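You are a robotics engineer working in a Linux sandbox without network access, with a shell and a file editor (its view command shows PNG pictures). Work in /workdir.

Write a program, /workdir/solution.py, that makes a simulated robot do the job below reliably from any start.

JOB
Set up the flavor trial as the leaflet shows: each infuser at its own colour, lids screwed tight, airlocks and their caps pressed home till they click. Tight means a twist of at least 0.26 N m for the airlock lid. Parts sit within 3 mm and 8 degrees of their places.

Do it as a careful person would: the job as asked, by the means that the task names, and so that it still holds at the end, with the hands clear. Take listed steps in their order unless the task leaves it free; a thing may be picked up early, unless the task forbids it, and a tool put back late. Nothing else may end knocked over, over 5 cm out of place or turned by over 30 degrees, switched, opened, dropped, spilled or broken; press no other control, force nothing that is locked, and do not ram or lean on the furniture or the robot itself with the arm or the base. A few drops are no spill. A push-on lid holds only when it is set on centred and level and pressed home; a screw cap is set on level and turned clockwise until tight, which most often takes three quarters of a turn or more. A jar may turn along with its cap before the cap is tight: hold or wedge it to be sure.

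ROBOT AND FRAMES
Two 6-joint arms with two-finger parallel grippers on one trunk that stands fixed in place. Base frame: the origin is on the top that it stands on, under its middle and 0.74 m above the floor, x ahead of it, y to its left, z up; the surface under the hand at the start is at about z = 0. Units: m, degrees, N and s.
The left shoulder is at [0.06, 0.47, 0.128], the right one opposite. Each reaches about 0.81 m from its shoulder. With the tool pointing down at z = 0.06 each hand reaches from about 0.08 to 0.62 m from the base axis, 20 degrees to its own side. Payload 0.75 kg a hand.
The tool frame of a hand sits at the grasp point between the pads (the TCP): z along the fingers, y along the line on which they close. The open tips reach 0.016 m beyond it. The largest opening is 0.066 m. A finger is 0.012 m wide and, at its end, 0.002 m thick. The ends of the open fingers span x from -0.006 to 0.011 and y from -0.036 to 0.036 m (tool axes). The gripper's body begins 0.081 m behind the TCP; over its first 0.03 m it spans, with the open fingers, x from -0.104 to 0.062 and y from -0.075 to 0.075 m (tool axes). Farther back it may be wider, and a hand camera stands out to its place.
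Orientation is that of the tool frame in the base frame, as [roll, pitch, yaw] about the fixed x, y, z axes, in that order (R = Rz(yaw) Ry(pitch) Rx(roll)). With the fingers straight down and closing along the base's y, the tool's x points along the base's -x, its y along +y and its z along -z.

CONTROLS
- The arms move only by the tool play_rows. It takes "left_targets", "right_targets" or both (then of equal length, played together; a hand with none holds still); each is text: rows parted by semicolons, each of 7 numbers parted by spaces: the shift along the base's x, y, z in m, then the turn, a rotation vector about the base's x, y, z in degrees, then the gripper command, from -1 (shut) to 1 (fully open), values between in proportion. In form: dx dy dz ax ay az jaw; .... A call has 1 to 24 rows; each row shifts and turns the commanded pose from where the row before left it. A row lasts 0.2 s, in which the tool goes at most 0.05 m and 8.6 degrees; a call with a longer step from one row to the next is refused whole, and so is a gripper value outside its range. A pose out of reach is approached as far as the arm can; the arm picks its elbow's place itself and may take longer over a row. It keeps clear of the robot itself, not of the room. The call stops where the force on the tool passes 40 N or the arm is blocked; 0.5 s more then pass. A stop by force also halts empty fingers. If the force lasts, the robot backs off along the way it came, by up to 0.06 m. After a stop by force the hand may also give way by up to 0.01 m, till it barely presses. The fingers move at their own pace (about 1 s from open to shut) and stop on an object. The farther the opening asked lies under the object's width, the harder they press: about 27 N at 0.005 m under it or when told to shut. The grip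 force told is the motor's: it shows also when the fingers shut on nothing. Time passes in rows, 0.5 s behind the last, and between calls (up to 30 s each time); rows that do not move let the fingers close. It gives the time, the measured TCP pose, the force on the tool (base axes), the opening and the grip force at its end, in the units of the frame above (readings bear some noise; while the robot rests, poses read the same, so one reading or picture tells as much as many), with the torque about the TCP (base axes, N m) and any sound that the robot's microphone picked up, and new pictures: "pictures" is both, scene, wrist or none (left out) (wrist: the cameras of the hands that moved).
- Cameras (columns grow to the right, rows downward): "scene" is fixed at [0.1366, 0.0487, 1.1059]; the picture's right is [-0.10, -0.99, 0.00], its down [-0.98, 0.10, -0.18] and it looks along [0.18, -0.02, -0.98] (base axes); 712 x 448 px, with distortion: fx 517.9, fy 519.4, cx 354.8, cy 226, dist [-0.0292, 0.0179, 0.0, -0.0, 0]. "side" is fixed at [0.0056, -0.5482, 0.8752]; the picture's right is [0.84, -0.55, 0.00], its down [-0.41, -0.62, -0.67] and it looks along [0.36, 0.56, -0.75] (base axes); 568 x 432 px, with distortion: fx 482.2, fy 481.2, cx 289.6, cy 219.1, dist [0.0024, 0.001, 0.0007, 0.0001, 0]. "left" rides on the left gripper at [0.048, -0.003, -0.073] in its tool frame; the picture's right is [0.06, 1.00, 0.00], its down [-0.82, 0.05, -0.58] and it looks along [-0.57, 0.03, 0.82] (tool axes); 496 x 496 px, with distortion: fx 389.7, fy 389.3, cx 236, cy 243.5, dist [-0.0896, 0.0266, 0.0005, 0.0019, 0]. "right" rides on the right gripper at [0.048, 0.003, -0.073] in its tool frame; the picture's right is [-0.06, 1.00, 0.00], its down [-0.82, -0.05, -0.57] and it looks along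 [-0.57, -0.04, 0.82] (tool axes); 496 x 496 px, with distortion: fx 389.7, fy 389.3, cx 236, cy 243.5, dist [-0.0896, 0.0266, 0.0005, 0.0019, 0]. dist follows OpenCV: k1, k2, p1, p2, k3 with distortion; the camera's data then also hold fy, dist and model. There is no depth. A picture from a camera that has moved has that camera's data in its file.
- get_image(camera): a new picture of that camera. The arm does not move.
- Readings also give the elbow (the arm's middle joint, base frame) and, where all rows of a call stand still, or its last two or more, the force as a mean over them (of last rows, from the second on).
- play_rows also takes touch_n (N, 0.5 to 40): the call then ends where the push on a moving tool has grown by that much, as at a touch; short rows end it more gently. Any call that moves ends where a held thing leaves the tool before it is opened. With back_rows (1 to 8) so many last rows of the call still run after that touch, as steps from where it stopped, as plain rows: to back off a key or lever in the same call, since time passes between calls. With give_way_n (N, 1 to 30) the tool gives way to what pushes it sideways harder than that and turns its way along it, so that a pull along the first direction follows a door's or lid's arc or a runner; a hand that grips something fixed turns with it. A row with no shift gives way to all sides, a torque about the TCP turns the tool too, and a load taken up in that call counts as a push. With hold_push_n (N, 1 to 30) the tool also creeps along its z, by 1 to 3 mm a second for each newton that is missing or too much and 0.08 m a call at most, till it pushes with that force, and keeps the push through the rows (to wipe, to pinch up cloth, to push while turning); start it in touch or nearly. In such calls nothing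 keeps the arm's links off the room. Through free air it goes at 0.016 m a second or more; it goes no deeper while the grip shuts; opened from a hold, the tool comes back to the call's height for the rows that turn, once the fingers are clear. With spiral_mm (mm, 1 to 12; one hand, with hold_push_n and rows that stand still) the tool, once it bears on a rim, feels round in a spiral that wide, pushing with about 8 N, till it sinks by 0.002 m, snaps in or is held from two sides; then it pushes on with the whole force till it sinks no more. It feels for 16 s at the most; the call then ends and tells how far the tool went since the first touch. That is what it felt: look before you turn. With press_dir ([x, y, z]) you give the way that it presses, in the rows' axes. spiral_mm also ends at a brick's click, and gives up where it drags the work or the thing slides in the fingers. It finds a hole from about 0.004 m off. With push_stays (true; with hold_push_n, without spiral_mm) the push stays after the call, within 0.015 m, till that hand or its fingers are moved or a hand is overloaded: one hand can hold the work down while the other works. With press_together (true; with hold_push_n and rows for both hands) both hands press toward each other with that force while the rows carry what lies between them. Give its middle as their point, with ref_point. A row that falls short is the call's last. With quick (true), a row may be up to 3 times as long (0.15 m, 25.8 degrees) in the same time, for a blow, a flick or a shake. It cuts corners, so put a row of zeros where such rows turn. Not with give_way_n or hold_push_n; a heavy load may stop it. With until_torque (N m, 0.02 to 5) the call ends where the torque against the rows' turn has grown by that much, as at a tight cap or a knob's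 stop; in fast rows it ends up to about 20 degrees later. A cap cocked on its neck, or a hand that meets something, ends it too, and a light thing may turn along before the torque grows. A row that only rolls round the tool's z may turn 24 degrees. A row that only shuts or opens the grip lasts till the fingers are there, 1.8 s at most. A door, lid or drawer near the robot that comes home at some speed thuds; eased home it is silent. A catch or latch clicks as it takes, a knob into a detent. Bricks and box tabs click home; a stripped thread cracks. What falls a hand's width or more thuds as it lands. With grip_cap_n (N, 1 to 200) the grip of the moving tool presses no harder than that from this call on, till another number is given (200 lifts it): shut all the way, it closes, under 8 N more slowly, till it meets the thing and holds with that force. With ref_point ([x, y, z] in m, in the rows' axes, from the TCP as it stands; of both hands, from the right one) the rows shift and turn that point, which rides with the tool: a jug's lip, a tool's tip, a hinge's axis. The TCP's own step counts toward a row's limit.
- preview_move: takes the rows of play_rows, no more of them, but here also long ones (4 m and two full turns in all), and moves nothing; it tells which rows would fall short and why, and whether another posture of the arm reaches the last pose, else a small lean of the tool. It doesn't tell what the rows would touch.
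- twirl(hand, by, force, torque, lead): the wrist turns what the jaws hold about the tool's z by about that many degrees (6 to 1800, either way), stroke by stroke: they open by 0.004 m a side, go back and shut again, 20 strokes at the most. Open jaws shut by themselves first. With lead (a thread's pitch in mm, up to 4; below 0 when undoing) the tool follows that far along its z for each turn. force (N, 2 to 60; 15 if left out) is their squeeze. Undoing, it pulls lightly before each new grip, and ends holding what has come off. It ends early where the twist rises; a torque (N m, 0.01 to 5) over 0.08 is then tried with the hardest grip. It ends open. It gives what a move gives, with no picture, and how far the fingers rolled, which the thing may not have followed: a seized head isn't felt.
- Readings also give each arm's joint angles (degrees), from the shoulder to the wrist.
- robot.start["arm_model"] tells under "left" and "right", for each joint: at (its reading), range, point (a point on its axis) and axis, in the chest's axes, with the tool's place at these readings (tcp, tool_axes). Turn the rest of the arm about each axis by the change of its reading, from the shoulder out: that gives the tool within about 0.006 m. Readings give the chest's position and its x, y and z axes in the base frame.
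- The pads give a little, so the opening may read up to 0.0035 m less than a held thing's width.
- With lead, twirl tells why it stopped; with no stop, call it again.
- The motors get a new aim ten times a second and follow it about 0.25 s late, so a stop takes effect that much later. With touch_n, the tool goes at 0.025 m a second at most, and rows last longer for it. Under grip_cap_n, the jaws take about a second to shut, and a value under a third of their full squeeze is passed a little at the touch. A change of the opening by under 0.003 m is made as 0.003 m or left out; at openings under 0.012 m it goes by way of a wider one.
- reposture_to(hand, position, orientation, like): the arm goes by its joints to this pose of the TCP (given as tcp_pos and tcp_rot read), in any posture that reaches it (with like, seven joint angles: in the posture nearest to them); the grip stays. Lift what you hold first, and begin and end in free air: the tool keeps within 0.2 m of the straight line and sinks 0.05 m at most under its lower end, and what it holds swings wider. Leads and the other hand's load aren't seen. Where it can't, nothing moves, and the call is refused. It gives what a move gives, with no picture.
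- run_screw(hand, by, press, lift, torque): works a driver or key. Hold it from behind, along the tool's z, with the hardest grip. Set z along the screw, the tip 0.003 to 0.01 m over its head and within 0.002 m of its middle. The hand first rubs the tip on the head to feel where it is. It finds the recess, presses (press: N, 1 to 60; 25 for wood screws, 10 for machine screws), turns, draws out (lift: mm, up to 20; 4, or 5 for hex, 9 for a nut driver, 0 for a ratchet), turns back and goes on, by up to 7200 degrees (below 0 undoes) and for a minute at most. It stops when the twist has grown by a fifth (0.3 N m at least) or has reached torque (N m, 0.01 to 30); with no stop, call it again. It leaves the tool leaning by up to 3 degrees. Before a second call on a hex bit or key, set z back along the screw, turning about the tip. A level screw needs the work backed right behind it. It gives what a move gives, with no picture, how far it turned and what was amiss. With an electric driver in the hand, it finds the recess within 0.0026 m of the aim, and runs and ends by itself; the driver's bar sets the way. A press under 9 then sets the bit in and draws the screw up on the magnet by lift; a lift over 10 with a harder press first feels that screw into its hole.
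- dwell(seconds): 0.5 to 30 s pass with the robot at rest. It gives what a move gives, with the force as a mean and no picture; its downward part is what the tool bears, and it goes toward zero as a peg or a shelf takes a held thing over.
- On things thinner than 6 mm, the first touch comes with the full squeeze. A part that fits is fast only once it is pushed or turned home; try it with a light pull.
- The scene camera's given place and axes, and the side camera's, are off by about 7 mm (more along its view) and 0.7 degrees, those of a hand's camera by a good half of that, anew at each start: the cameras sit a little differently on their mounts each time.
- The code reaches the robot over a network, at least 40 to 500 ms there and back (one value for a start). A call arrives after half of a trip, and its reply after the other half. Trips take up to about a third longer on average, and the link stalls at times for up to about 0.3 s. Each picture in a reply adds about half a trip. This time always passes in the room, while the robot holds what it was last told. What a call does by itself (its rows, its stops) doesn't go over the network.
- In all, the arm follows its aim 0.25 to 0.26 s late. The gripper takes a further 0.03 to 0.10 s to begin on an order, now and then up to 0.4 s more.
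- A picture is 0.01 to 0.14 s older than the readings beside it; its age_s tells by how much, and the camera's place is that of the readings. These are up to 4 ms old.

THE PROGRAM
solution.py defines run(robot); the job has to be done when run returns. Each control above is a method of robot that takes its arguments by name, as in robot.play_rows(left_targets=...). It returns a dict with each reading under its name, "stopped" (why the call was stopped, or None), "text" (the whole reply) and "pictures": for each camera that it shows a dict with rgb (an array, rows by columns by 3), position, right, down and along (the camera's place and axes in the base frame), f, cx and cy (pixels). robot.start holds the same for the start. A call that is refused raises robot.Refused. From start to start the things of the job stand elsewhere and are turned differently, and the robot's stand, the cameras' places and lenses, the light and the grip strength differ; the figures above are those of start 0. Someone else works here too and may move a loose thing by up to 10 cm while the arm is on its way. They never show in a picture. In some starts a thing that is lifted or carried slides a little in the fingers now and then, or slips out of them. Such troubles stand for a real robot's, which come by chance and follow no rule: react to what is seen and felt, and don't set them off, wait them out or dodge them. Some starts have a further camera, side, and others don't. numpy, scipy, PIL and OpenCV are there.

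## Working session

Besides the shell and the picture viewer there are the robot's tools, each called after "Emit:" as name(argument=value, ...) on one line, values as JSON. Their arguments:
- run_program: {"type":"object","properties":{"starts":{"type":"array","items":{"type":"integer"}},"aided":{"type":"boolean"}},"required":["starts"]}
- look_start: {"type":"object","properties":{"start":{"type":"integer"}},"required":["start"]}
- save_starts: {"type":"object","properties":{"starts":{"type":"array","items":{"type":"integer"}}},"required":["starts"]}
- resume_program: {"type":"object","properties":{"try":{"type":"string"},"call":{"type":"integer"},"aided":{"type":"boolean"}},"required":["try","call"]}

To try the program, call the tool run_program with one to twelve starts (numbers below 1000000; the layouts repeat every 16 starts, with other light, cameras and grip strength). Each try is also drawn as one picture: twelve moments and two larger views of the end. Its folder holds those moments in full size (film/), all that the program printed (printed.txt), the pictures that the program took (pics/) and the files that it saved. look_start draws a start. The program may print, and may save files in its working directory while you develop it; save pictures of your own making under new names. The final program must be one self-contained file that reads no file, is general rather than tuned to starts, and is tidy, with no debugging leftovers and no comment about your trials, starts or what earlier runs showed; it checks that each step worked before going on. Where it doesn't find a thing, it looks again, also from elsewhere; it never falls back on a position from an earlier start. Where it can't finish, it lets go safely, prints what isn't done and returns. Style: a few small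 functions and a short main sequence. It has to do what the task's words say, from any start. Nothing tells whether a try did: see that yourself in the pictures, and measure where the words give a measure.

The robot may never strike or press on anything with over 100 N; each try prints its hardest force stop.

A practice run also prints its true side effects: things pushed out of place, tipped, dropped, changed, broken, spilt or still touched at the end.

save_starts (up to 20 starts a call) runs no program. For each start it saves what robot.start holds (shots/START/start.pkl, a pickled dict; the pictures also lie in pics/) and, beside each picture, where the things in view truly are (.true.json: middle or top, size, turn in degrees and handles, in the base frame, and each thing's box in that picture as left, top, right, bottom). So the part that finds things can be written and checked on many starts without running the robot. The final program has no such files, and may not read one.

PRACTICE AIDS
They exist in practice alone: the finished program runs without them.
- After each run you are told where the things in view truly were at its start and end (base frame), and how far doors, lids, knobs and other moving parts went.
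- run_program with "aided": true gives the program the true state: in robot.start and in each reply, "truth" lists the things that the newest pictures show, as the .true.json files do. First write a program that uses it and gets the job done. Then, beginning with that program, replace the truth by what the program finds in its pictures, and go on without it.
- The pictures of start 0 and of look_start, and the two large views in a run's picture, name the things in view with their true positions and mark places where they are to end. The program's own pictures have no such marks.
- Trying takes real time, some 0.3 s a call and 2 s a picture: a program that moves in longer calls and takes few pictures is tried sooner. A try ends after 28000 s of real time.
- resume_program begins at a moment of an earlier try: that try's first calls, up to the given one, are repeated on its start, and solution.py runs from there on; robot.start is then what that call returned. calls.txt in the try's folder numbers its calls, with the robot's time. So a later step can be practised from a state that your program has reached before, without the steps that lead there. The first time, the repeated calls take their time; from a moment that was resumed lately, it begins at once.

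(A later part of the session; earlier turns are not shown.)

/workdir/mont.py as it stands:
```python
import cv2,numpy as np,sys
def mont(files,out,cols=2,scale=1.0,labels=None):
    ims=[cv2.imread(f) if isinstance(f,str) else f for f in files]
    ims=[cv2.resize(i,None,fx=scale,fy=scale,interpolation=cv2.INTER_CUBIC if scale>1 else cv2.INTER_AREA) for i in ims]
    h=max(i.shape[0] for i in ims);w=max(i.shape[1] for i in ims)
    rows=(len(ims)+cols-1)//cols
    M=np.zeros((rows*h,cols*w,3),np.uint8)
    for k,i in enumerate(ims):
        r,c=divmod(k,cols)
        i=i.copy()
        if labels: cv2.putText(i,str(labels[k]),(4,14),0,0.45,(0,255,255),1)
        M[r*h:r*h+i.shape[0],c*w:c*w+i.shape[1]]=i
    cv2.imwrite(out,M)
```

View /workdir/v/a.png

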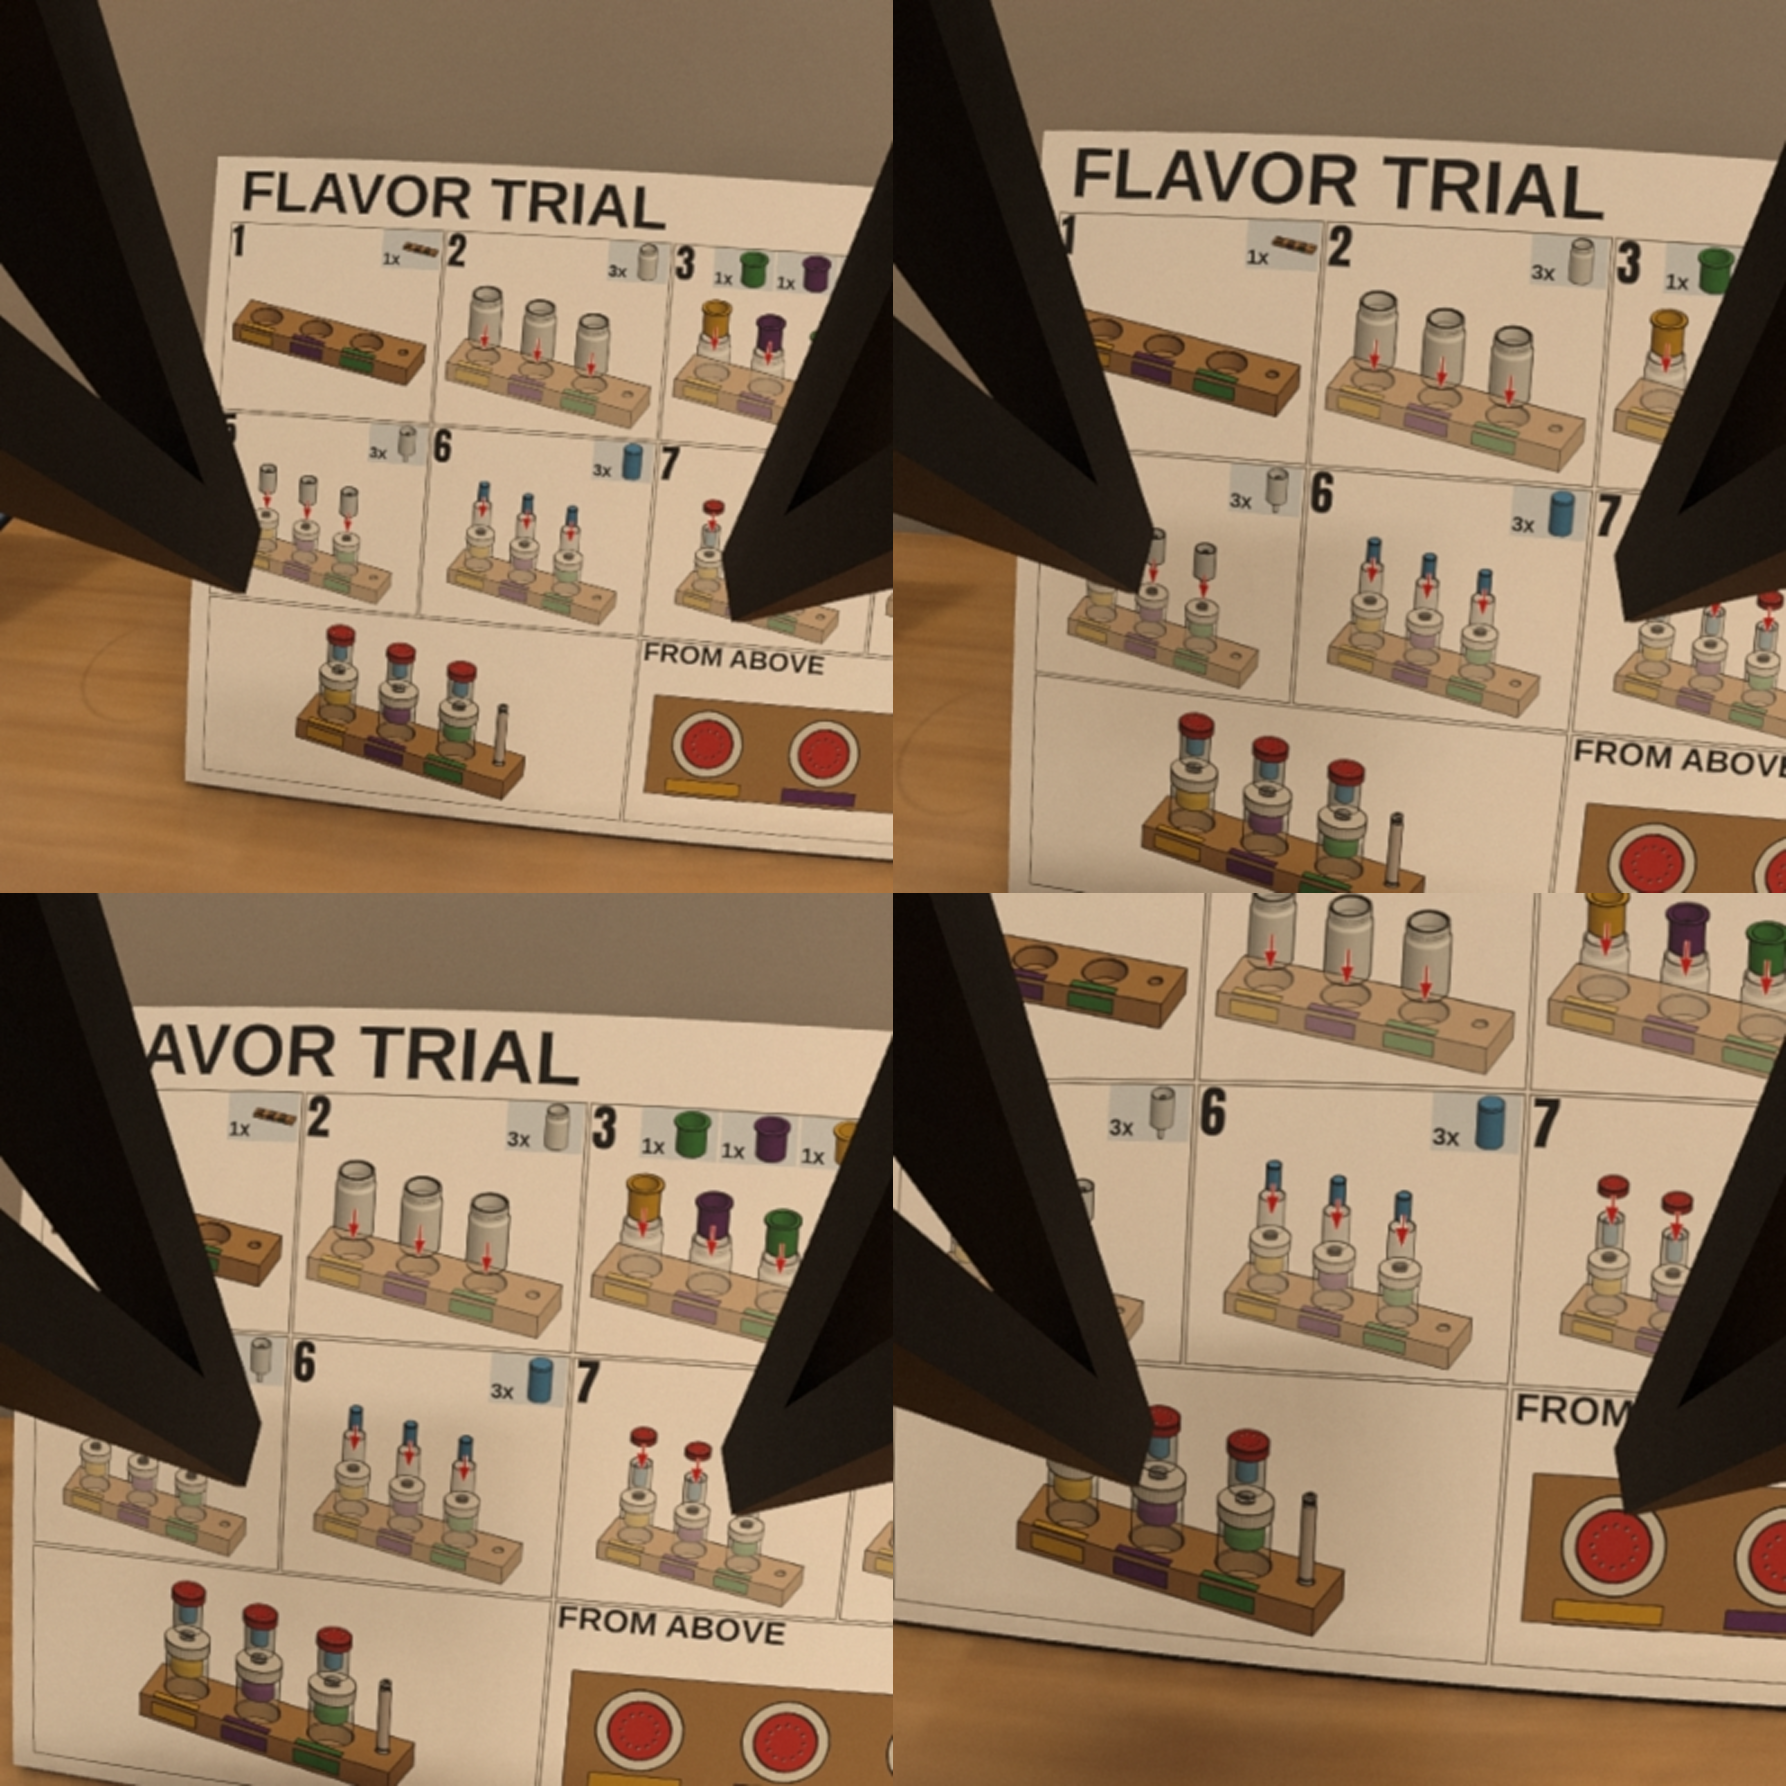

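```bash
cd /workdir; mkdir -p dev; cat > dev/base0.py <<'E'
import numpy as np, cv2, pickle, os
from scipy.spatial.transform import Rotation as Rot
LOG=[]
def keep(o,**extra):
    d={k:v for k,v in o.items() if k!='pictures'}
    d['pictures']=o.get('pictures') or {}
    d.update(extra);LOG.append(d);return o
def save(): pickle.dump(LOG,open('log.pkl','wb'))
def ori(az=0,tilt=0,spin=0):
    "tool leaning by tilt toward azimuth az (camera behind it)"
    return Rot.from_euler('z',az,degrees=True)*Rot.from_euler('y',-tilt,degrees=True)*Rot.from_euler('z',spin,degrees=True)*Rot.from_euler('xyz',[180,0,180],degrees=True)
class Arm:
    def __init__(s,robot,h):
        s.r=robot;s.h=h;s.jaw=1;s.read(robot.start);s.cp=s.p.copy();s.cR=s.R
    def read(s,o):
        s.o=o;s.p=np.array(o[s.h+'_tcp_pos']);s.R=Rot.from_euler('xyz',o[s.h+'_tcp_rot'],degrees=True);s.F=np.array(o[s.h+'_ft_force'])
    def rows(s,rows,pics='none',**kw):
        rows=[np.array(list(r)+[s.jaw]*(7-len(r)),float) for r in rows]
        while rows:
            part,rows=rows[:24],rows[24:]
            o=s.r.play_rows(**{s.h+'_targets':';'.join(' '.join('%.5f'%v for v in r) for r in part)},pictures=pics if not rows else 'none',**kw)
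            for r in part: s.cp=s.cp+r[:3];s.cR=Rot.from_rotvec(r[3:6],degrees=True)*s.cR
            s.read(o);keep(o,hand=s.h,cp=s.cp.copy(),cR=s.cR.as_matrix())
            if o['stopped'] or 'out of reach' in o['text']:
                print('STOP',o['stopped'],[l for l in o['text'].split('\n') if 'reach' in l]);s.cp=s.p.copy();s.cR=s.R;break
        return o
    def go(s,p,R,pics='none',hold=0,step=0.04,**kw):
        d=np.array(p,float)-s.p;rv=(R*s.R.inv()).as_rotvec(degrees=True)
        n=int(max(1,np.ceil(np.linalg.norm(d)/step),np.ceil(np.linalg.norm(rv)/8)))
        return s.rows([[*(d/n),*(rv/n)]]*n+[[0]*6]*hold,pics,**kw)
E
cat > dev/e1.py <<'E'
def run(robot):
    keep(robot.start)
    L=Arm(robot,'left')
    def show(tag): print(tag,'t',L.o['t'],'p',(L.p*1000).round(1),'err',((L.p-L.cp)*1000).round(1),'rot',(L.R*L.cR.inv()).as_rotvec(degrees=True).round(1),'F',L.F,'M',L.o['left_moment'])
    L.go([0.3,0.15,0.2],ori(-50,15));show('go')
    L.rows([[0]*6]*3);show('wait')
    for ax in range(3):
        for sg,n in ((1,6),(-1,12),(1,6)):
            for i in range(n):
                d=[0]*6;d[ax]=sg*0.0015
                L.rows([d]);show(f'ax{ax} {sg}')
    for amp in (0.008,0.004):
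        rows=[]
        for k in range(6):
            a=amp*(1-k/6)*(-1)**k
            rows+=[[a,a,a,0,0,0],[-a,-a,-a,0,0,0]]
        L.rows(rows);show('dither')
    save()
E
cat dev/base0.py dev/e1.py > solution.py
```

```text
(no output)
```

Emit:
run_program(starts=[0], aided=true)

```text
start 0: the program ran to its end; ended at 66 s after 76 calls; force stops 0; side effects: none; picture: runs/004_start0/film.png
truly, at the start (base frame, m): jar holder middle [0.33, 0.04, 0.017], turned -90.0 degrees; trial jar middle [0.13, 0.026, 0.048], turned -160.0 degrees; ginger infuser middle [0.456, 0.291, 0.024], turned 6.0 degrees; airlock bell middle [0.479, -0.149, 0.019], turned 88.0 degrees; trial jar middle [0.384, 0.421, 0.048], turned -169.0 degrees; berry infuser middle [0.279, 0.444, 0.024], turned 23.0 degrees; airlock bell middle [0.524, -0.013, 0.019], turned 76.0 degrees; trial jar middle [0.489, 0.406, 0.048], turned -41.0 degrees; mint infuser middle [0.343, 0.323, 0.024], turned -74.0 degrees; airlock bell middle [0.092, -0.085, 0.019], turned 157.0 degrees; stick thermometer middle [0.455, -0.05, 0.067], turned -90.0 degrees; airlock lid middle [0.232, -0.248, 0.011], turned 132.0 degrees; airlock body middle [0.407, 0.162, 0.018], turned -157.0 degrees; airlock cap middle [0.235, 0.197, 0.006], turned 169.0 degrees; airlock lid middle [0.337, -0.193, 0.011], turned -29.0 degrees; airlock body middle [0.484, 0.2, 0.018], turned 142.0 degrees
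truly, at the end (base frame, m): jar holder middle [0.33, 0.04, 0.017], turned -90.0 degrees; trial jar middle [0.13, 0.026, 0.048], turned -160.0 degrees; ginger infuser middle [0.456, 0.291, 0.024], turned 6.0 degrees; airlock bell middle [0.479, -0.149, 0.019], turned 88.0 degrees; trial jar middle [0.384, 0.421, 0.048], turned -169.0 degrees; berry infuser middle [0.279, 0.444, 0.024], turned 23.0 degrees; airlock bell middle [0.524, -0.013, 0.019], turned 76.0 degrees; trial jar middle [0.489, 0.406, 0.048], turned -41.0 degrees; mint infuser middle [0.343, 0.323, 0.024], turned -74.0 degrees; airlock bell middle [0.092, -0.085, 0.019], turned 157.0 degrees; stick thermometer middle [0.455, -0.05, 0.067], turned -90.0 degrees; airlock lid middle [0.232, -0.248, 0.011], turned 132.0 degrees; airlock body middle [0.407, 0.162, 0.018], turned -157.0 degrees; airlock cap middle [0.235, 0.197, 0.006], turned 169.0 degrees; airlock lid middle [0.337, -0.193, 0.011], turned -29.0 degrees; airlock body middle [0.484, 0.2, 0.018], turned 142.0 degrees
.12, 0.08]
ax2 1 t 45.5 p [296.8 151.1 197.3] err [ -3.2   1.1 -11.7] rot [ 1.   1.  -0.1] F [-2.2 -0.6 -6.4] M [-0.08, -0.09, 0.07]
ax2 -1 t 46.3 p [296.9 151.  197.6] err [-3.1  1.  -9.9] rot [ 0.9  0.9 -0. ] F [ 0.4 -1.8 -2.1] M [0.09, -0.04, 0.1]
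ax2 -1 t 47.1 p [298.  150.8 197.9] err [-2.   0.8 -8.1] rot [ 0.8  0.8 -0.1] F [ 0.5 -1.7 -1.9] M [0.09, 0.01, 0.11]
ax2 -1 t 47.9 p [298.7 149.8 198.3] err [-1.3 -0.2 -6.2] rot [ 0.4  0.6 -0.2] F [ 3.3 -5.4  0.4] M [0.13, 0.04, 0.03]
ax2 -1 t 48.6 p [299.1 149.  198.5] err [-0.9 -1.  -4.5] rot [ 0.3  0.5 -0.2] F [ 5.2 -8.   2.5] M [0.16, 0.03, 0.03]
ax2 -1 t 49.4 p [299.4 148.8 198.5] err [-0.6 -1.2 -3. ] rot [ 0.1  0.3 -0.2] F [ 4.1 -5.   3.5] M [0.18, 0.05, 0.03]
ax2 -1 t 50.2 p [298.7 149.6 195.8] err [-1.3 -0.4 -4.2] rot [ 0.3  0.5 -0.2] F [ 4.5 -7.1  3.1] M [0.14, 0.06, 0.06]
ax2 -1 t 51.0 p [298.9 149.4 195.7] err [-1.1 -0.6 -2.8] rot [ 0.1  0.3 -0.1] F [ 4.4 -6.3  3.4] M [0.17, 0.07, -0.02]
ax2 -1 t 51.8 p [299.2 149.2 194.7] err [-0.8 -0.8 -2.3] rot [ 0.   0.3 -0.1] F [ 3.3 -5.4  3.7] M [0.14, 0.07, 0.04]
ax2 -1 t 52.5 p [299.  149.3 193.6] err [-1.  -0.7 -1.9] rot [ 0.   0.3 -0.1] F [ 4.2 -5.4  2.6] M [0.16, 0.07, 0.0]
ax2 -1 t 53.3 p [298.9 149.5 191.2] err [-1.1 -0.5 -2.8] rot [-0.   0.2 -0.1] F [ 4.  -5.6  3.1] M [0.16, 0.07, 0.03]
ax2 -1 t 54.1 p [298.8 149.6 190.3] err [-1.2 -0.4 -2.2] rot [ 0.   0.3 -0.1] F [ 4.4 -5.6  3. ] M [0.14, 0.08, -0.01]
ax2 -1 t 54.9 p [299.2 149.2 190.4] err [-0.8 -0.8 -0.6] rot [-0.2  0.1 -0.1] F [ 2.6 -3.5  3.3] M [0.16, 0.08, 0.0]
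ax2 1 t 55.7 p [298.9 149.6 190.2] err [-1.1 -0.4 -2.3] rot [-0.   0.2 -0.1] F [ 1.3 -1.5  0.2] M [-0.08, -0.07, 0.0]
ax2 1 t 56.5 p [298.6 149.9 189.7] err [-1.4 -0.1 -4.3] rot [ 0.   0.3 -0.1] F [ 1.  -1.6  0.3] M [-0.06, -0.08, -0.01]
ax2 1 t 57.2 p [298.2 150.5 189.6] err [-1.8  0.5 -5.9] rot [ 0.3  0.5 -0.1] F [-1.8  0.6 -1.4] M [-0.1, -0.14, 0.02]
ax2 1 t 58.0 p [298.  150.9 189.6] err [-2.   0.9 -7.4] rot [ 0.3  0.5 -0.1] F [-0.4  0.8 -3.7] M [-0.08, -0.09, 0.06]
ax2 1 t 58.8 p [297.2 152.  189.7] err [-2.8  2.  -8.8] rot [ 0.6  0.7 -0.2] F [-2.2  2.3 -4.5] M [-0.08, -0.06, -0.01]
ax2 1 t 59.6 p [297.  152.  191.2] err [-3.   2.  -8.8] rot [ 0.7  0.9 -0. ] F [-2.   1.4 -6.1] M [-0.08, -0.09, 0.05]
dither t 62.6 p [299.9 151.  195.1] err [-0.1  1.  -4.9] rot [ 0.2  0.4 -0.1] F [ 2.8 -2.4  1.6] M [0.08, 0.01, -0.02]
dither t 65.5 p [299.3 151.1 195.3] err [-0.7  1.1 -4.7] rot [ 0.3  0.5 -0.1] F [ 4.4 -4.7  1.5] M [0.1, 0.08, -0.05]
```

```bash
cd /workdir; ls runs/004_start0; cut -c1-125 runs/004_start0/printed.txt | sed -e 's/ M \[.*//' | head -56
```

```text
calls.txt
film
film.png
log.pkl
pics
printed.txt
solution.py
go t 2.0 p [297.7 154.1 195.2] err [-2.3  4.1 -4.8] rot [0.6 0.7 0.4] F [-6.   6.2 -3.6]
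wait t 3.2 p [298.5 153.4 194.7] err [-1.5  3.4 -5.3] rot [0.5 0.6 0.5] F [-4.5  6.1 -3.7]
ax0 1 t 4.0 p [298.7 153.1 194.8] err [-2.8  3.1 -5.2] rot [0.6 0.5 0.2] F [-6.1  6.5 -3.7]
ax0 1 t 4.7 p [299.4 152.5 195.9] err [-3.6  2.5 -4.1] rot [ 0.5  0.4 -0.1] F [-5.3  5.2 -3.9]
ax0 1 t 5.5 p [300.2 151.7 196.1] err [-4.3  1.7 -3.9] rot [ 0.5  0.4 -0.1] F [-6.4  6.7 -4.2]
ax0 1 t 6.3 p [301.4 152.2 196.2] err [-4.6  2.2 -3.8] rot [ 0.5  0.3 -0.1] F [-5.6  6.2 -4.1]
ax0 1 t 7.1 p [303.6 152.6 196.3] err [-3.9  2.6 -3.7] rot [ 0.5  0.3 -0.1] F [-5.8  6.3 -3.6]
ax0 1 t 7.9 p [304.4 152.8 196.7] err [-4.6  2.8 -3.3] rot [ 0.5  0.3 -0.1] F [-7.2  6.1 -3.3]
ax0 -1 t 8.6 p [304.6 152.6 196.3] err [-2.9  2.6 -3.7] rot [ 0.6  0.4 -0.1] F [-3.5  4.7 -2.4]
ax0 -1 t 9.4 p [304.6 152.5 196.4] err [-1.4  2.5 -3.6] rot [ 0.5  0.3 -0.1] F [-0.7  0.4 -1.1]
ax0 -1 t 10.2 p [304.1 152.1 196.3] err [-0.4  2.1 -3.7] rot [ 0.5  0.4 -0. ] F [ 3.2 -1.9  1.5]
ax0 -1 t 11.0 p [303.7 151.8 196.3] err [ 0.7  1.8 -3.7] rot [ 0.5  0.4 -0. ] F [ 4.  -4.2  2.6]
ax0 -1 t 11.8 p [302.8 151.  196.1] err [ 1.3  1.  -3.9] rot [ 0.5  0.4 -0. ] F [ 4.6 -5.1  2.5]
ax0 -1 t 12.6 p [300.6 150.  195.4] err [ 0.6  0.  -4.6] rot [ 0.5  0.4 -0.1] F [ 6.1 -5.9  2.4]
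ax0 -1 t 13.3 p [299.9 150.3 194.2] err [ 1.4  0.3 -5.8] rot [ 0.7  0.4 -0.1] F [ 6.  -7.8  1.8]
ax0 -1 t 14.1 p [298.4 150.4 194.7] err [ 1.4  0.4 -5.3] rot [ 0.4  0.5 -0.1] F [ 7.1 -8.1  2.1]
ax0 -1 t 14.9 p [297.4 150.6 194.5] err [ 1.9  0.6 -5.5] rot [ 0.4  0.5 -0.1] F [ 7.  -7.2  3. ]
ax0 -1 t 15.7 p [295.7 149.5 194.4] err [ 1.7 -0.5 -5.6] rot [ 0.3  0.5 -0.1] F [ 6.3 -7.7  2.2]
ax0 -1 t 16.5 p [294.9 149.6 193.9] err [ 2.4 -0.4 -6.1] rot [ 0.4  0.6 -0.1] F [ 6.4 -7.   3.3]
ax0 -1 t 17.2 p [292.9 149.8 193.8] err [ 1.9 -0.2 -6.2] rot [ 0.3  0.5 -0.1] F [ 6.4 -7.7  3.1]
ax0 1 t 18.0 p [292.8 149.9 193.8] err [ 0.3 -0.1 -6.2] rot [ 0.3  0.5 -0.1] F [ 3.1 -3.6  0.2]
ax0 1 t 18.8 p [292.8 149.9 193.8] err [-1.2 -0.1 -6.2] rot [ 0.3  0.5 -0.1] F [ 1.5 -5.3  0. ]
ax0 1 t 19.6 p [292.8 150.  193.9] err [-2.7  0.  -6.1] rot [ 0.3  0.5 -0.1] F [ 0.9 -3.3 -2.1]
ax0 1 t 20.4 p [294. 151. 194.] err [-3.  1. -6.] rot [ 0.3  0.5 -0.1] F [-1.1  0.5 -1.3]
ax0 1 t 21.2 p [294.7 151.4 193.9] err [-3.8  1.4 -6.1] rot [ 0.3  0.5 -0.1] F [-2.5  2.5 -3.2]
ax0 1 t 21.9 p [296.  152.1 194.2] err [-4.   2.1 -5.8] rot [ 0.3  0.5 -0.2] F [-5.6  5.4 -4.1]
ax1 1 t 22.7 p [296.6 152.2 194.7] err [-3.4  0.7 -5.3] rot [ 0.3  0.5 -0.2] F [-3.1  3.6 -3. ]
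ax1 1 t 23.5 p [297.6 153.  194.8] err [-2.4  0.  -5.2] rot [ 0.3  0.5 -0.2] F [-0.6 -0.3 -1.5]
ax1 1 t 24.3 p [298.9 154.3 194.9] err [-1.1 -0.2 -5.1] rot [ 0.3  0.5 -0.1] F [ 2.9 -6.5  1.8]
ax1 1 t 25.1 p [299.4 154.8 194.9] err [-0.6 -1.2 -5.1] rot [ 0.3  0.5 -0.1] F [ 4.6 -8.5  2.5]
ax1 1 t 25.9 p [299.1 156.2 195. ] err [-0.9 -1.3 -5. ] rot [ 0.3  0.5 -0.1] F [ 6.1 -7.8  2.2]
ax1 1 t 26.6 p [299.6 157.  195. ] err [-0.4 -2.  -5. ] rot [ 0.3  0.5 -0.1] F [ 4.7 -8.   2.5]
ax1 -1 t 27.4 p [299.5 157.2 194.5] err [-0.5 -0.3 -5.5] rot [ 0.3  0.5 -0.1] F [ 4.4 -6.7  2.5]
ax1 -1 t 28.2 p [299.4 157.2 194.5] err [-0.6  1.2 -5.5] rot [ 0.3  0.5 -0.1] F [ 1.1 -2.4 -1.3]
ax1 -1 t 29.0 p [299.5 157.2 194.5] err [-0.5  2.7 -5.5] rot [ 0.3  0.5 -0.1] F [-0.6  1.5 -2.8]
ax1 -1 t 29.8 p [299.5 157.1 194.6] err [-0.5  4.1 -5.4] rot [ 0.3  0.5 -0.1] F [-1.8  4.7 -3.6]
ax1 -1 t 30.6 p [298.9 156.4 194.7] err [-1.1  4.9 -5.3] rot [ 0.3  0.6 -0.1] F [-3.1  5.8 -4.2]
ax1 -1 t 31.3 p [299.  154.8 195.6] err [-1.   4.8 -4.4] rot [ 0.1  0.5 -0.1] F [-4.3  7.7 -3.9]
ax1 -1 t 32.1 p [298.9 153.2 195.8] err [-1.1  4.7 -4.2] rot [ 0.1  0.5 -0.1] F [-5.1  8.2 -3.1]
ax1 -1 t 32.9 p [298.6 151.5 195.1] err [-1.4  4.5 -4.9] rot [ 0.2  0.5 -0.1] F [-4.   8.  -3.2]
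ax1 -1 t 33.7 p [298.9 149.5 195.4] err [-1.1  4.  -4.6] rot [ 0.1  0.5 -0.1] F [-3.4  7.8 -4. ]
ax1 -1 t 34.5 p [299.1 148.5 194.4] err [-0.9  4.5 -5.6] rot [ 0.3  0.5 -0.1] F [-4.6  7.4 -2.4]
ax1 -1 t 35.2 p [299.  146.8 194.8] err [-1.   4.3 -5.2] rot [ 0.2  0.4 -0.1] F [-4.3  7.6 -3.5]
ax1 -1 t 36.0 p [299.2 145.4 194.9] err [-0.8  4.4 -5.1] rot [ 0.2  0.4 -0.1] F [-4.7  7.7 -4.2]
ax1 1 t 36.8 p [299.3 145.3 195.1] err [-0.7  2.8 -4.9] rot [ 0.2  0.4 -0.1] F [-2.4  4.6 -2.9]
ax1 1 t 37.6 p [299.3 145.2 195.2] err [-0.7  1.2 -4.8] rot [ 0.2  0.4 -0.1] F [-0.1  1.1 -1.5]
ax1 1 t 38.4 p [299.3 145.3 195.2] err [-0.7 -0.2 -4.8] rot [ 0.2  0.4 -0.1] F [ 2.  -3.5  0.9]
ax1 1 t 39.2 p [299.2 145.3 195.2] err [-0.8 -1.7 -4.8] rot [ 0.2  0.4 -0.1] F [ 4.2 -5.8  1.9]
ax1 1 t 39.9 p [298.2 146.7 194. ] err [-1.8 -1.8 -6. ] rot [ 0.3  0.5 -0.1] F [ 5.9 -8.7  2.5]
ax1 1 t 40.7 p [298.6 148.1 194.8] err [-1.4 -1.9 -5.2] rot [ 0.3  0.5 -0.1] F [ 5.2 -9.7  2.3]
ax2 1 t 41.5 p [298.3 148.6 194.3] err [-1.7 -1.4 -7.2] rot [ 0.3  0.5 -0.2] F [ 3.4 -5.8  0.4]
ax2 1 t 42.3 p [297.8 149.5 194.8] err [-2.2 -0.5 -8.2] rot [ 0.5  0.7 -0.2] F [ 2.8 -5.9 -1.2]
ax2 1 t 43.1 p [296.9 150.6 195. ] err [-3.1  0.6 -9.5] rot [ 0.8  0.8 -0.1] F [ 0.6 -1.5 -4.6]
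ax2 1 t 43.9 p [296.6 151.1 195. ] err [ -3.4   1.1 -11. ] rot [ 0.9  0.8 -0.1] F [-1.4  0.5 -5. ]
ax2 1 t 44.7 p [296.7 151.1 195.6] err [ -3.3   1.1 -11.9] rot [ 0.9  0.9 -0.1] F [-1.7  0.  -4.6]
ax2 1 t 45.5 p [296.8 151.1 197.3] err [ -3.2   1.1 -11.7] rot [ 1.   1.  -0.1] F [-2.2 -0.6 -6.4]
```

```bash
cd /workdir; cat > dev/e2.py <<'E'
def run(robot):
    keep(robot.start)
    L=Arm(robot,'left');R=Arm(robot,'right')
    T=robot.start['truth']
    print(T if not isinstance(T,list) else T[0])
    L.go([0.25,0.47,0.25],ori(0,0));R.go([0.25,-0.47,0.25],ori(0,0),pics='both')
    for A,sg in ((L,1),(R,-1)):
        for p,o in [((0.25,0.33,0.17),(0,0,0)),((0.36,0.27,0.17),(-20,0,0)),((0.40,0.22,0.17),(-40,0,0)),((0.29,0.15,0.17),(-50,0,0)),((0.29,0.15,0.17),(-50,0,50)),
                    ((0.29,0.15,0.17),(-50,0,110)),((0.29,0.15,0.17),(-50,0,-50)),((0.27,0.08,0.17),(-60,0,0)),((0.27,0.08,0.17),(-60,20,0)),((0.27,0.08,0.17),(-60,-10,0)),((0.20,0.12,0.15),(-60,0,0)),((0.20,0.12,0.15),(-60,0,60)),
                    ((0.29,0.08,0.08),(-60,0,60)),((0.29,0.08,0.08),(-60,15,0)),((0.29,0.08,0.2),(-60,15,0)),((0.15,0.2,0.2),(-70,0,0)),((0.25,0.25,0.27),(-50,0,0)),((0.25,0.47,0.25),(0,0,0))]:
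            A.go([p[0],sg*p[1],p[2]],ori(sg*o[0],o[1],sg*o[2]),pics='wrist',hold=1)
    save()
E
cat dev/base0.py dev/e2.py > solution.py
```

```text
(no output)
```

Emit:
run_program(starts=[12], aided=true)

```text
start 12: the program ran to its end; ended at 77 s after 38 calls; force stops 0; side effects: none; picture: runs/005_start12/film.png
truly, at the start (base frame, m): jar holder middle [0.291, -0.011, 0.017], turned -90.0 degrees; trial jar middle [0.111, 0.317, 0.048], turned 90.0 degrees; ginger infuser middle [0.371, 0.258, 0.024], turned -18.0 degrees; airlock bell middle [0.192, -0.193, 0.019], turned -38.0 degrees; trial jar middle [0.098, 0.193, 0.048], turned -2.0 degrees; berry infuser middle [0.234, 0.373, 0.024], turned -11.0 degrees; airlock bell middle [0.09, -0.271, 0.019], turned -167.0 degrees; trial jar middle [0.185, 0.224, 0.048], turned -102.0 degrees; mint infuser middle [0.386, 0.388, 0.024], turned -152.0 degrees; airlock bell middle [0.201, -0.367, 0.019], turned -73.0 degrees; stick thermometer middle [0.389, -0.045, 0.067], turned -91.0 degrees; airlock lid middle [0.055, -0.134, 0.011], turned 95.0 degrees; airlock body middle [0.476, 0.134, 0.018], turned -13.0 degrees; airlock cap middle [0.105, 0.006, 0.006], turned 6.0 degrees; airlock lid middle [0.31, -0.263, 0.011], turned -109.0 degrees; airlock body middle [0.475, 0.248, 0.018], turned -124.0 degrees
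truly, at the end (base frame, m): jar holder middle [0.291, -0.011, 0.017], turned -90.0 degrees; trial jar middle [0.111, 0.317, 0.048], turned 90.0 degrees; ginger infuser middle [0.371, 0.258, 0.024], turned -18.0 degrees; airlock bell middle [0.192, -0.193, 0.019], turned -38.0 degrees; trial jar middle [0.098, 0.193, 0.048], turned -2.0 degrees; berry infuser middle [0.234, 0.373, 0.024], turned -11.0 degrees; airlock bell middle [0.09, -0.271, 0.019], turned -167.0 degrees; trial jar middle [0.185, 0.224, 0.048], turned -102.0 degrees; mint infuser middle [0.386, 0.388, 0.024], turned -152.0 degrees; airlock bell middle [0.201, -0.367, 0.019], turned -73.0 degrees; stick thermometer middle [0.389, -0.045, 0.067], turned -91.0 degrees; airlock lid middle [0.055, -0.134, 0.011], turned 95.0 degrees; airlock body middle [0.476, 0.134, 0.018], turned -13.0 degrees; airlock cap middle [0.105, 0.006, 0.006], turned 6.0 degrees; airlock lid middle [0.31, -0.263, 0.011], turned -109.0 degrees; airlock body middle [0.475, 0.248, 0.018], turned -124.0 degrees
{'name': 'jar holder', 'centre': [0.291, -0.011, 0.017], 'size': [0.33, 0.084, 0.034], 'yaw': -90.0, 'tilt': 0, 'foot_top_z': [0.0, 0.034]}
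```

```bash
cd /workdir; python3 -c "
from mont import *
import cv2,pickle
L=pickle.load(open('runs/005_start12/log.pkl','rb'))
idx=[4,5,6,11,15,16,23,24,29,31,33,34]
ims=[L[i]['pictures'][L[i]['hand']]['rgb'][:,:,::-1] for i in idx]
mont(ims,'v/a.png',4,0.9,idx)
print([ (i,len(l.get('truth',[]))) for i,l in enumerate(L)])
print(L[15]['truth'])
"; ls runs/005_start12/pics | head
```

```text
[(0, 16), (1, 16), (2, 16), (3, 16), (4, 16), (5, 16), (6, 16), (7, 16), (8, 16), (9, 16), (10, 16), (11, 16), (12, 16), (13, 16), (14, 16), (15, 16), (16, 16), (17, 16), (18, 16), (19, 16), (20, 16), (21, 16), (22, 16), (23, 16), (24, 16), (25, 16), (26, 16), (27, 16), (28, 16), (29, 16), (30, 16), (31, 16), (32, 16), (33, 16), (34, 16), (35, 16), (36, 16), (37, 16), (38, 16)]
[{'name': 'jar holder', 'centre': [0.291, -0.011, 0.017], 'size': [0.33, 0.084, 0.034], 'yaw': -90.0, 'tilt': 0, 'foot_top_z': [0.0, 0.034]}, {'name': 'trial jar', 'centre': [0.111, 0.317, 0.048], 'size': [0.053, 0.053, 0.095], 'yaw': 90.0, 'tilt': 0, 'foot_top_z': [0.0, 0.095]}, {'name': 'ginger infuser', 'centre': [0.371, 0.258, 0.024], 'size': [0.048, 0.046, 0.047], 'yaw': -18.0, 'tilt': 0, 'foot_top_z': [0.0, 0.047]}, {'name': 'airlock bell', 'centre': [0.192, -0.193, 0.019], 'size': [0.021, 0.021, 0.037], 'yaw': -38.0, 'tilt': 0, 'foot_top_z': [0.0, 0.037]}, {'name': 'trial jar', 'centre': [0.098, 0.193, 0.048], 'size': [0.053, 0.053, 0.095], 'yaw': -2.0, 'tilt': 0, 'foot_top_z': [0.0, 0.095]}, {'name': 'berry infuser', 'centre': [0.234, 0.373, 0.024], 'size': [0.048, 0.046, 0.047], 'yaw': -11.0, 'tilt': 0, 'foot_top_z': [0.0, 0.047]}, {'name': 'airlock bell', 'centre': [0.09, -0.271, 0.019], 'size': [0.021, 0.021, 0.037], 'yaw': -167.0, 'tilt': 0, 'foot_top_z': [0.0, 0.037]}, {'name': 'trial jar', 'centre':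 [0.185, 0.224, 0.048], 'size': [0.053, 0.053, 0.095], 'yaw': -102.0, 'tilt': 0, 'foot_top_z': [0.0, 0.095]}, {'name': 'mint infuser', 'centre': [0.386, 0.388, 0.024], 'size': [0.048, 0.046, 0.047], 'yaw': -152.0, 'tilt': 0, 'foot_top_z': [0.0, 0.047]}, {'name': 'airlock bell', 'centre': [0.201, -0.367, 0.019], 'size': [0.021, 0.021, 0.037], 'yaw': -73.0, 'tilt': 0, 'foot_top_z': [0.0, 0.037]}, {'name': 'stick thermometer', 'centre': [0.389, -0.045, 0.067], 'size': [0.014, 0.014, 0.128], 'yaw': -91.0, 'tilt': 0, 'foot_top_z': [0.003, 0.131]}, {'name': 'airlock lid', 'centre': [0.055, -0.134, 0.011], 'size': [0.057, 0.057, 0.022], 'yaw': 95.0, 'tilt': 0, 'foot_top_z': [0.0, 0.022]}, {'name': 'airlock body', 'centre': [0.476, 0.134, 0.018], 'size': [0.036, 0.036, 0.078], 'yaw': -13.0, 'tilt': 90, 'foot_top_z': [0.0, 0.036]}, {'name': 'airlock cap', 'centre': [0.105, 0.006, 0.006], 'size': [0.042, 0.042, 0.012], 'yaw': 6.0, 'tilt': 0, 'foot_top_z': [0.0, 0.012]}, {'name': 'airlock lid', 'centre': [0.31, -0.263, 0.011], 'size': [0.057, 0.057, 0.022], 'yaw': -109.0, 'tilt': 0, 'foot_top_z': [0.0, 0.022]}, {'name': 'airlock body', 'centre': [0.475, 0.248, 0.018], 'size': [0.036, 0.036, 0.078], 'yaw': -124.0, 'tilt': 90, 'foot_top_z': [0.0, 0.036]}]
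000_left.json
000_left.png
000_right.json
000_right.png
000_scene.json
000_scene.png
000_side.json
000_side.png
002_right.json
002_right.png
```

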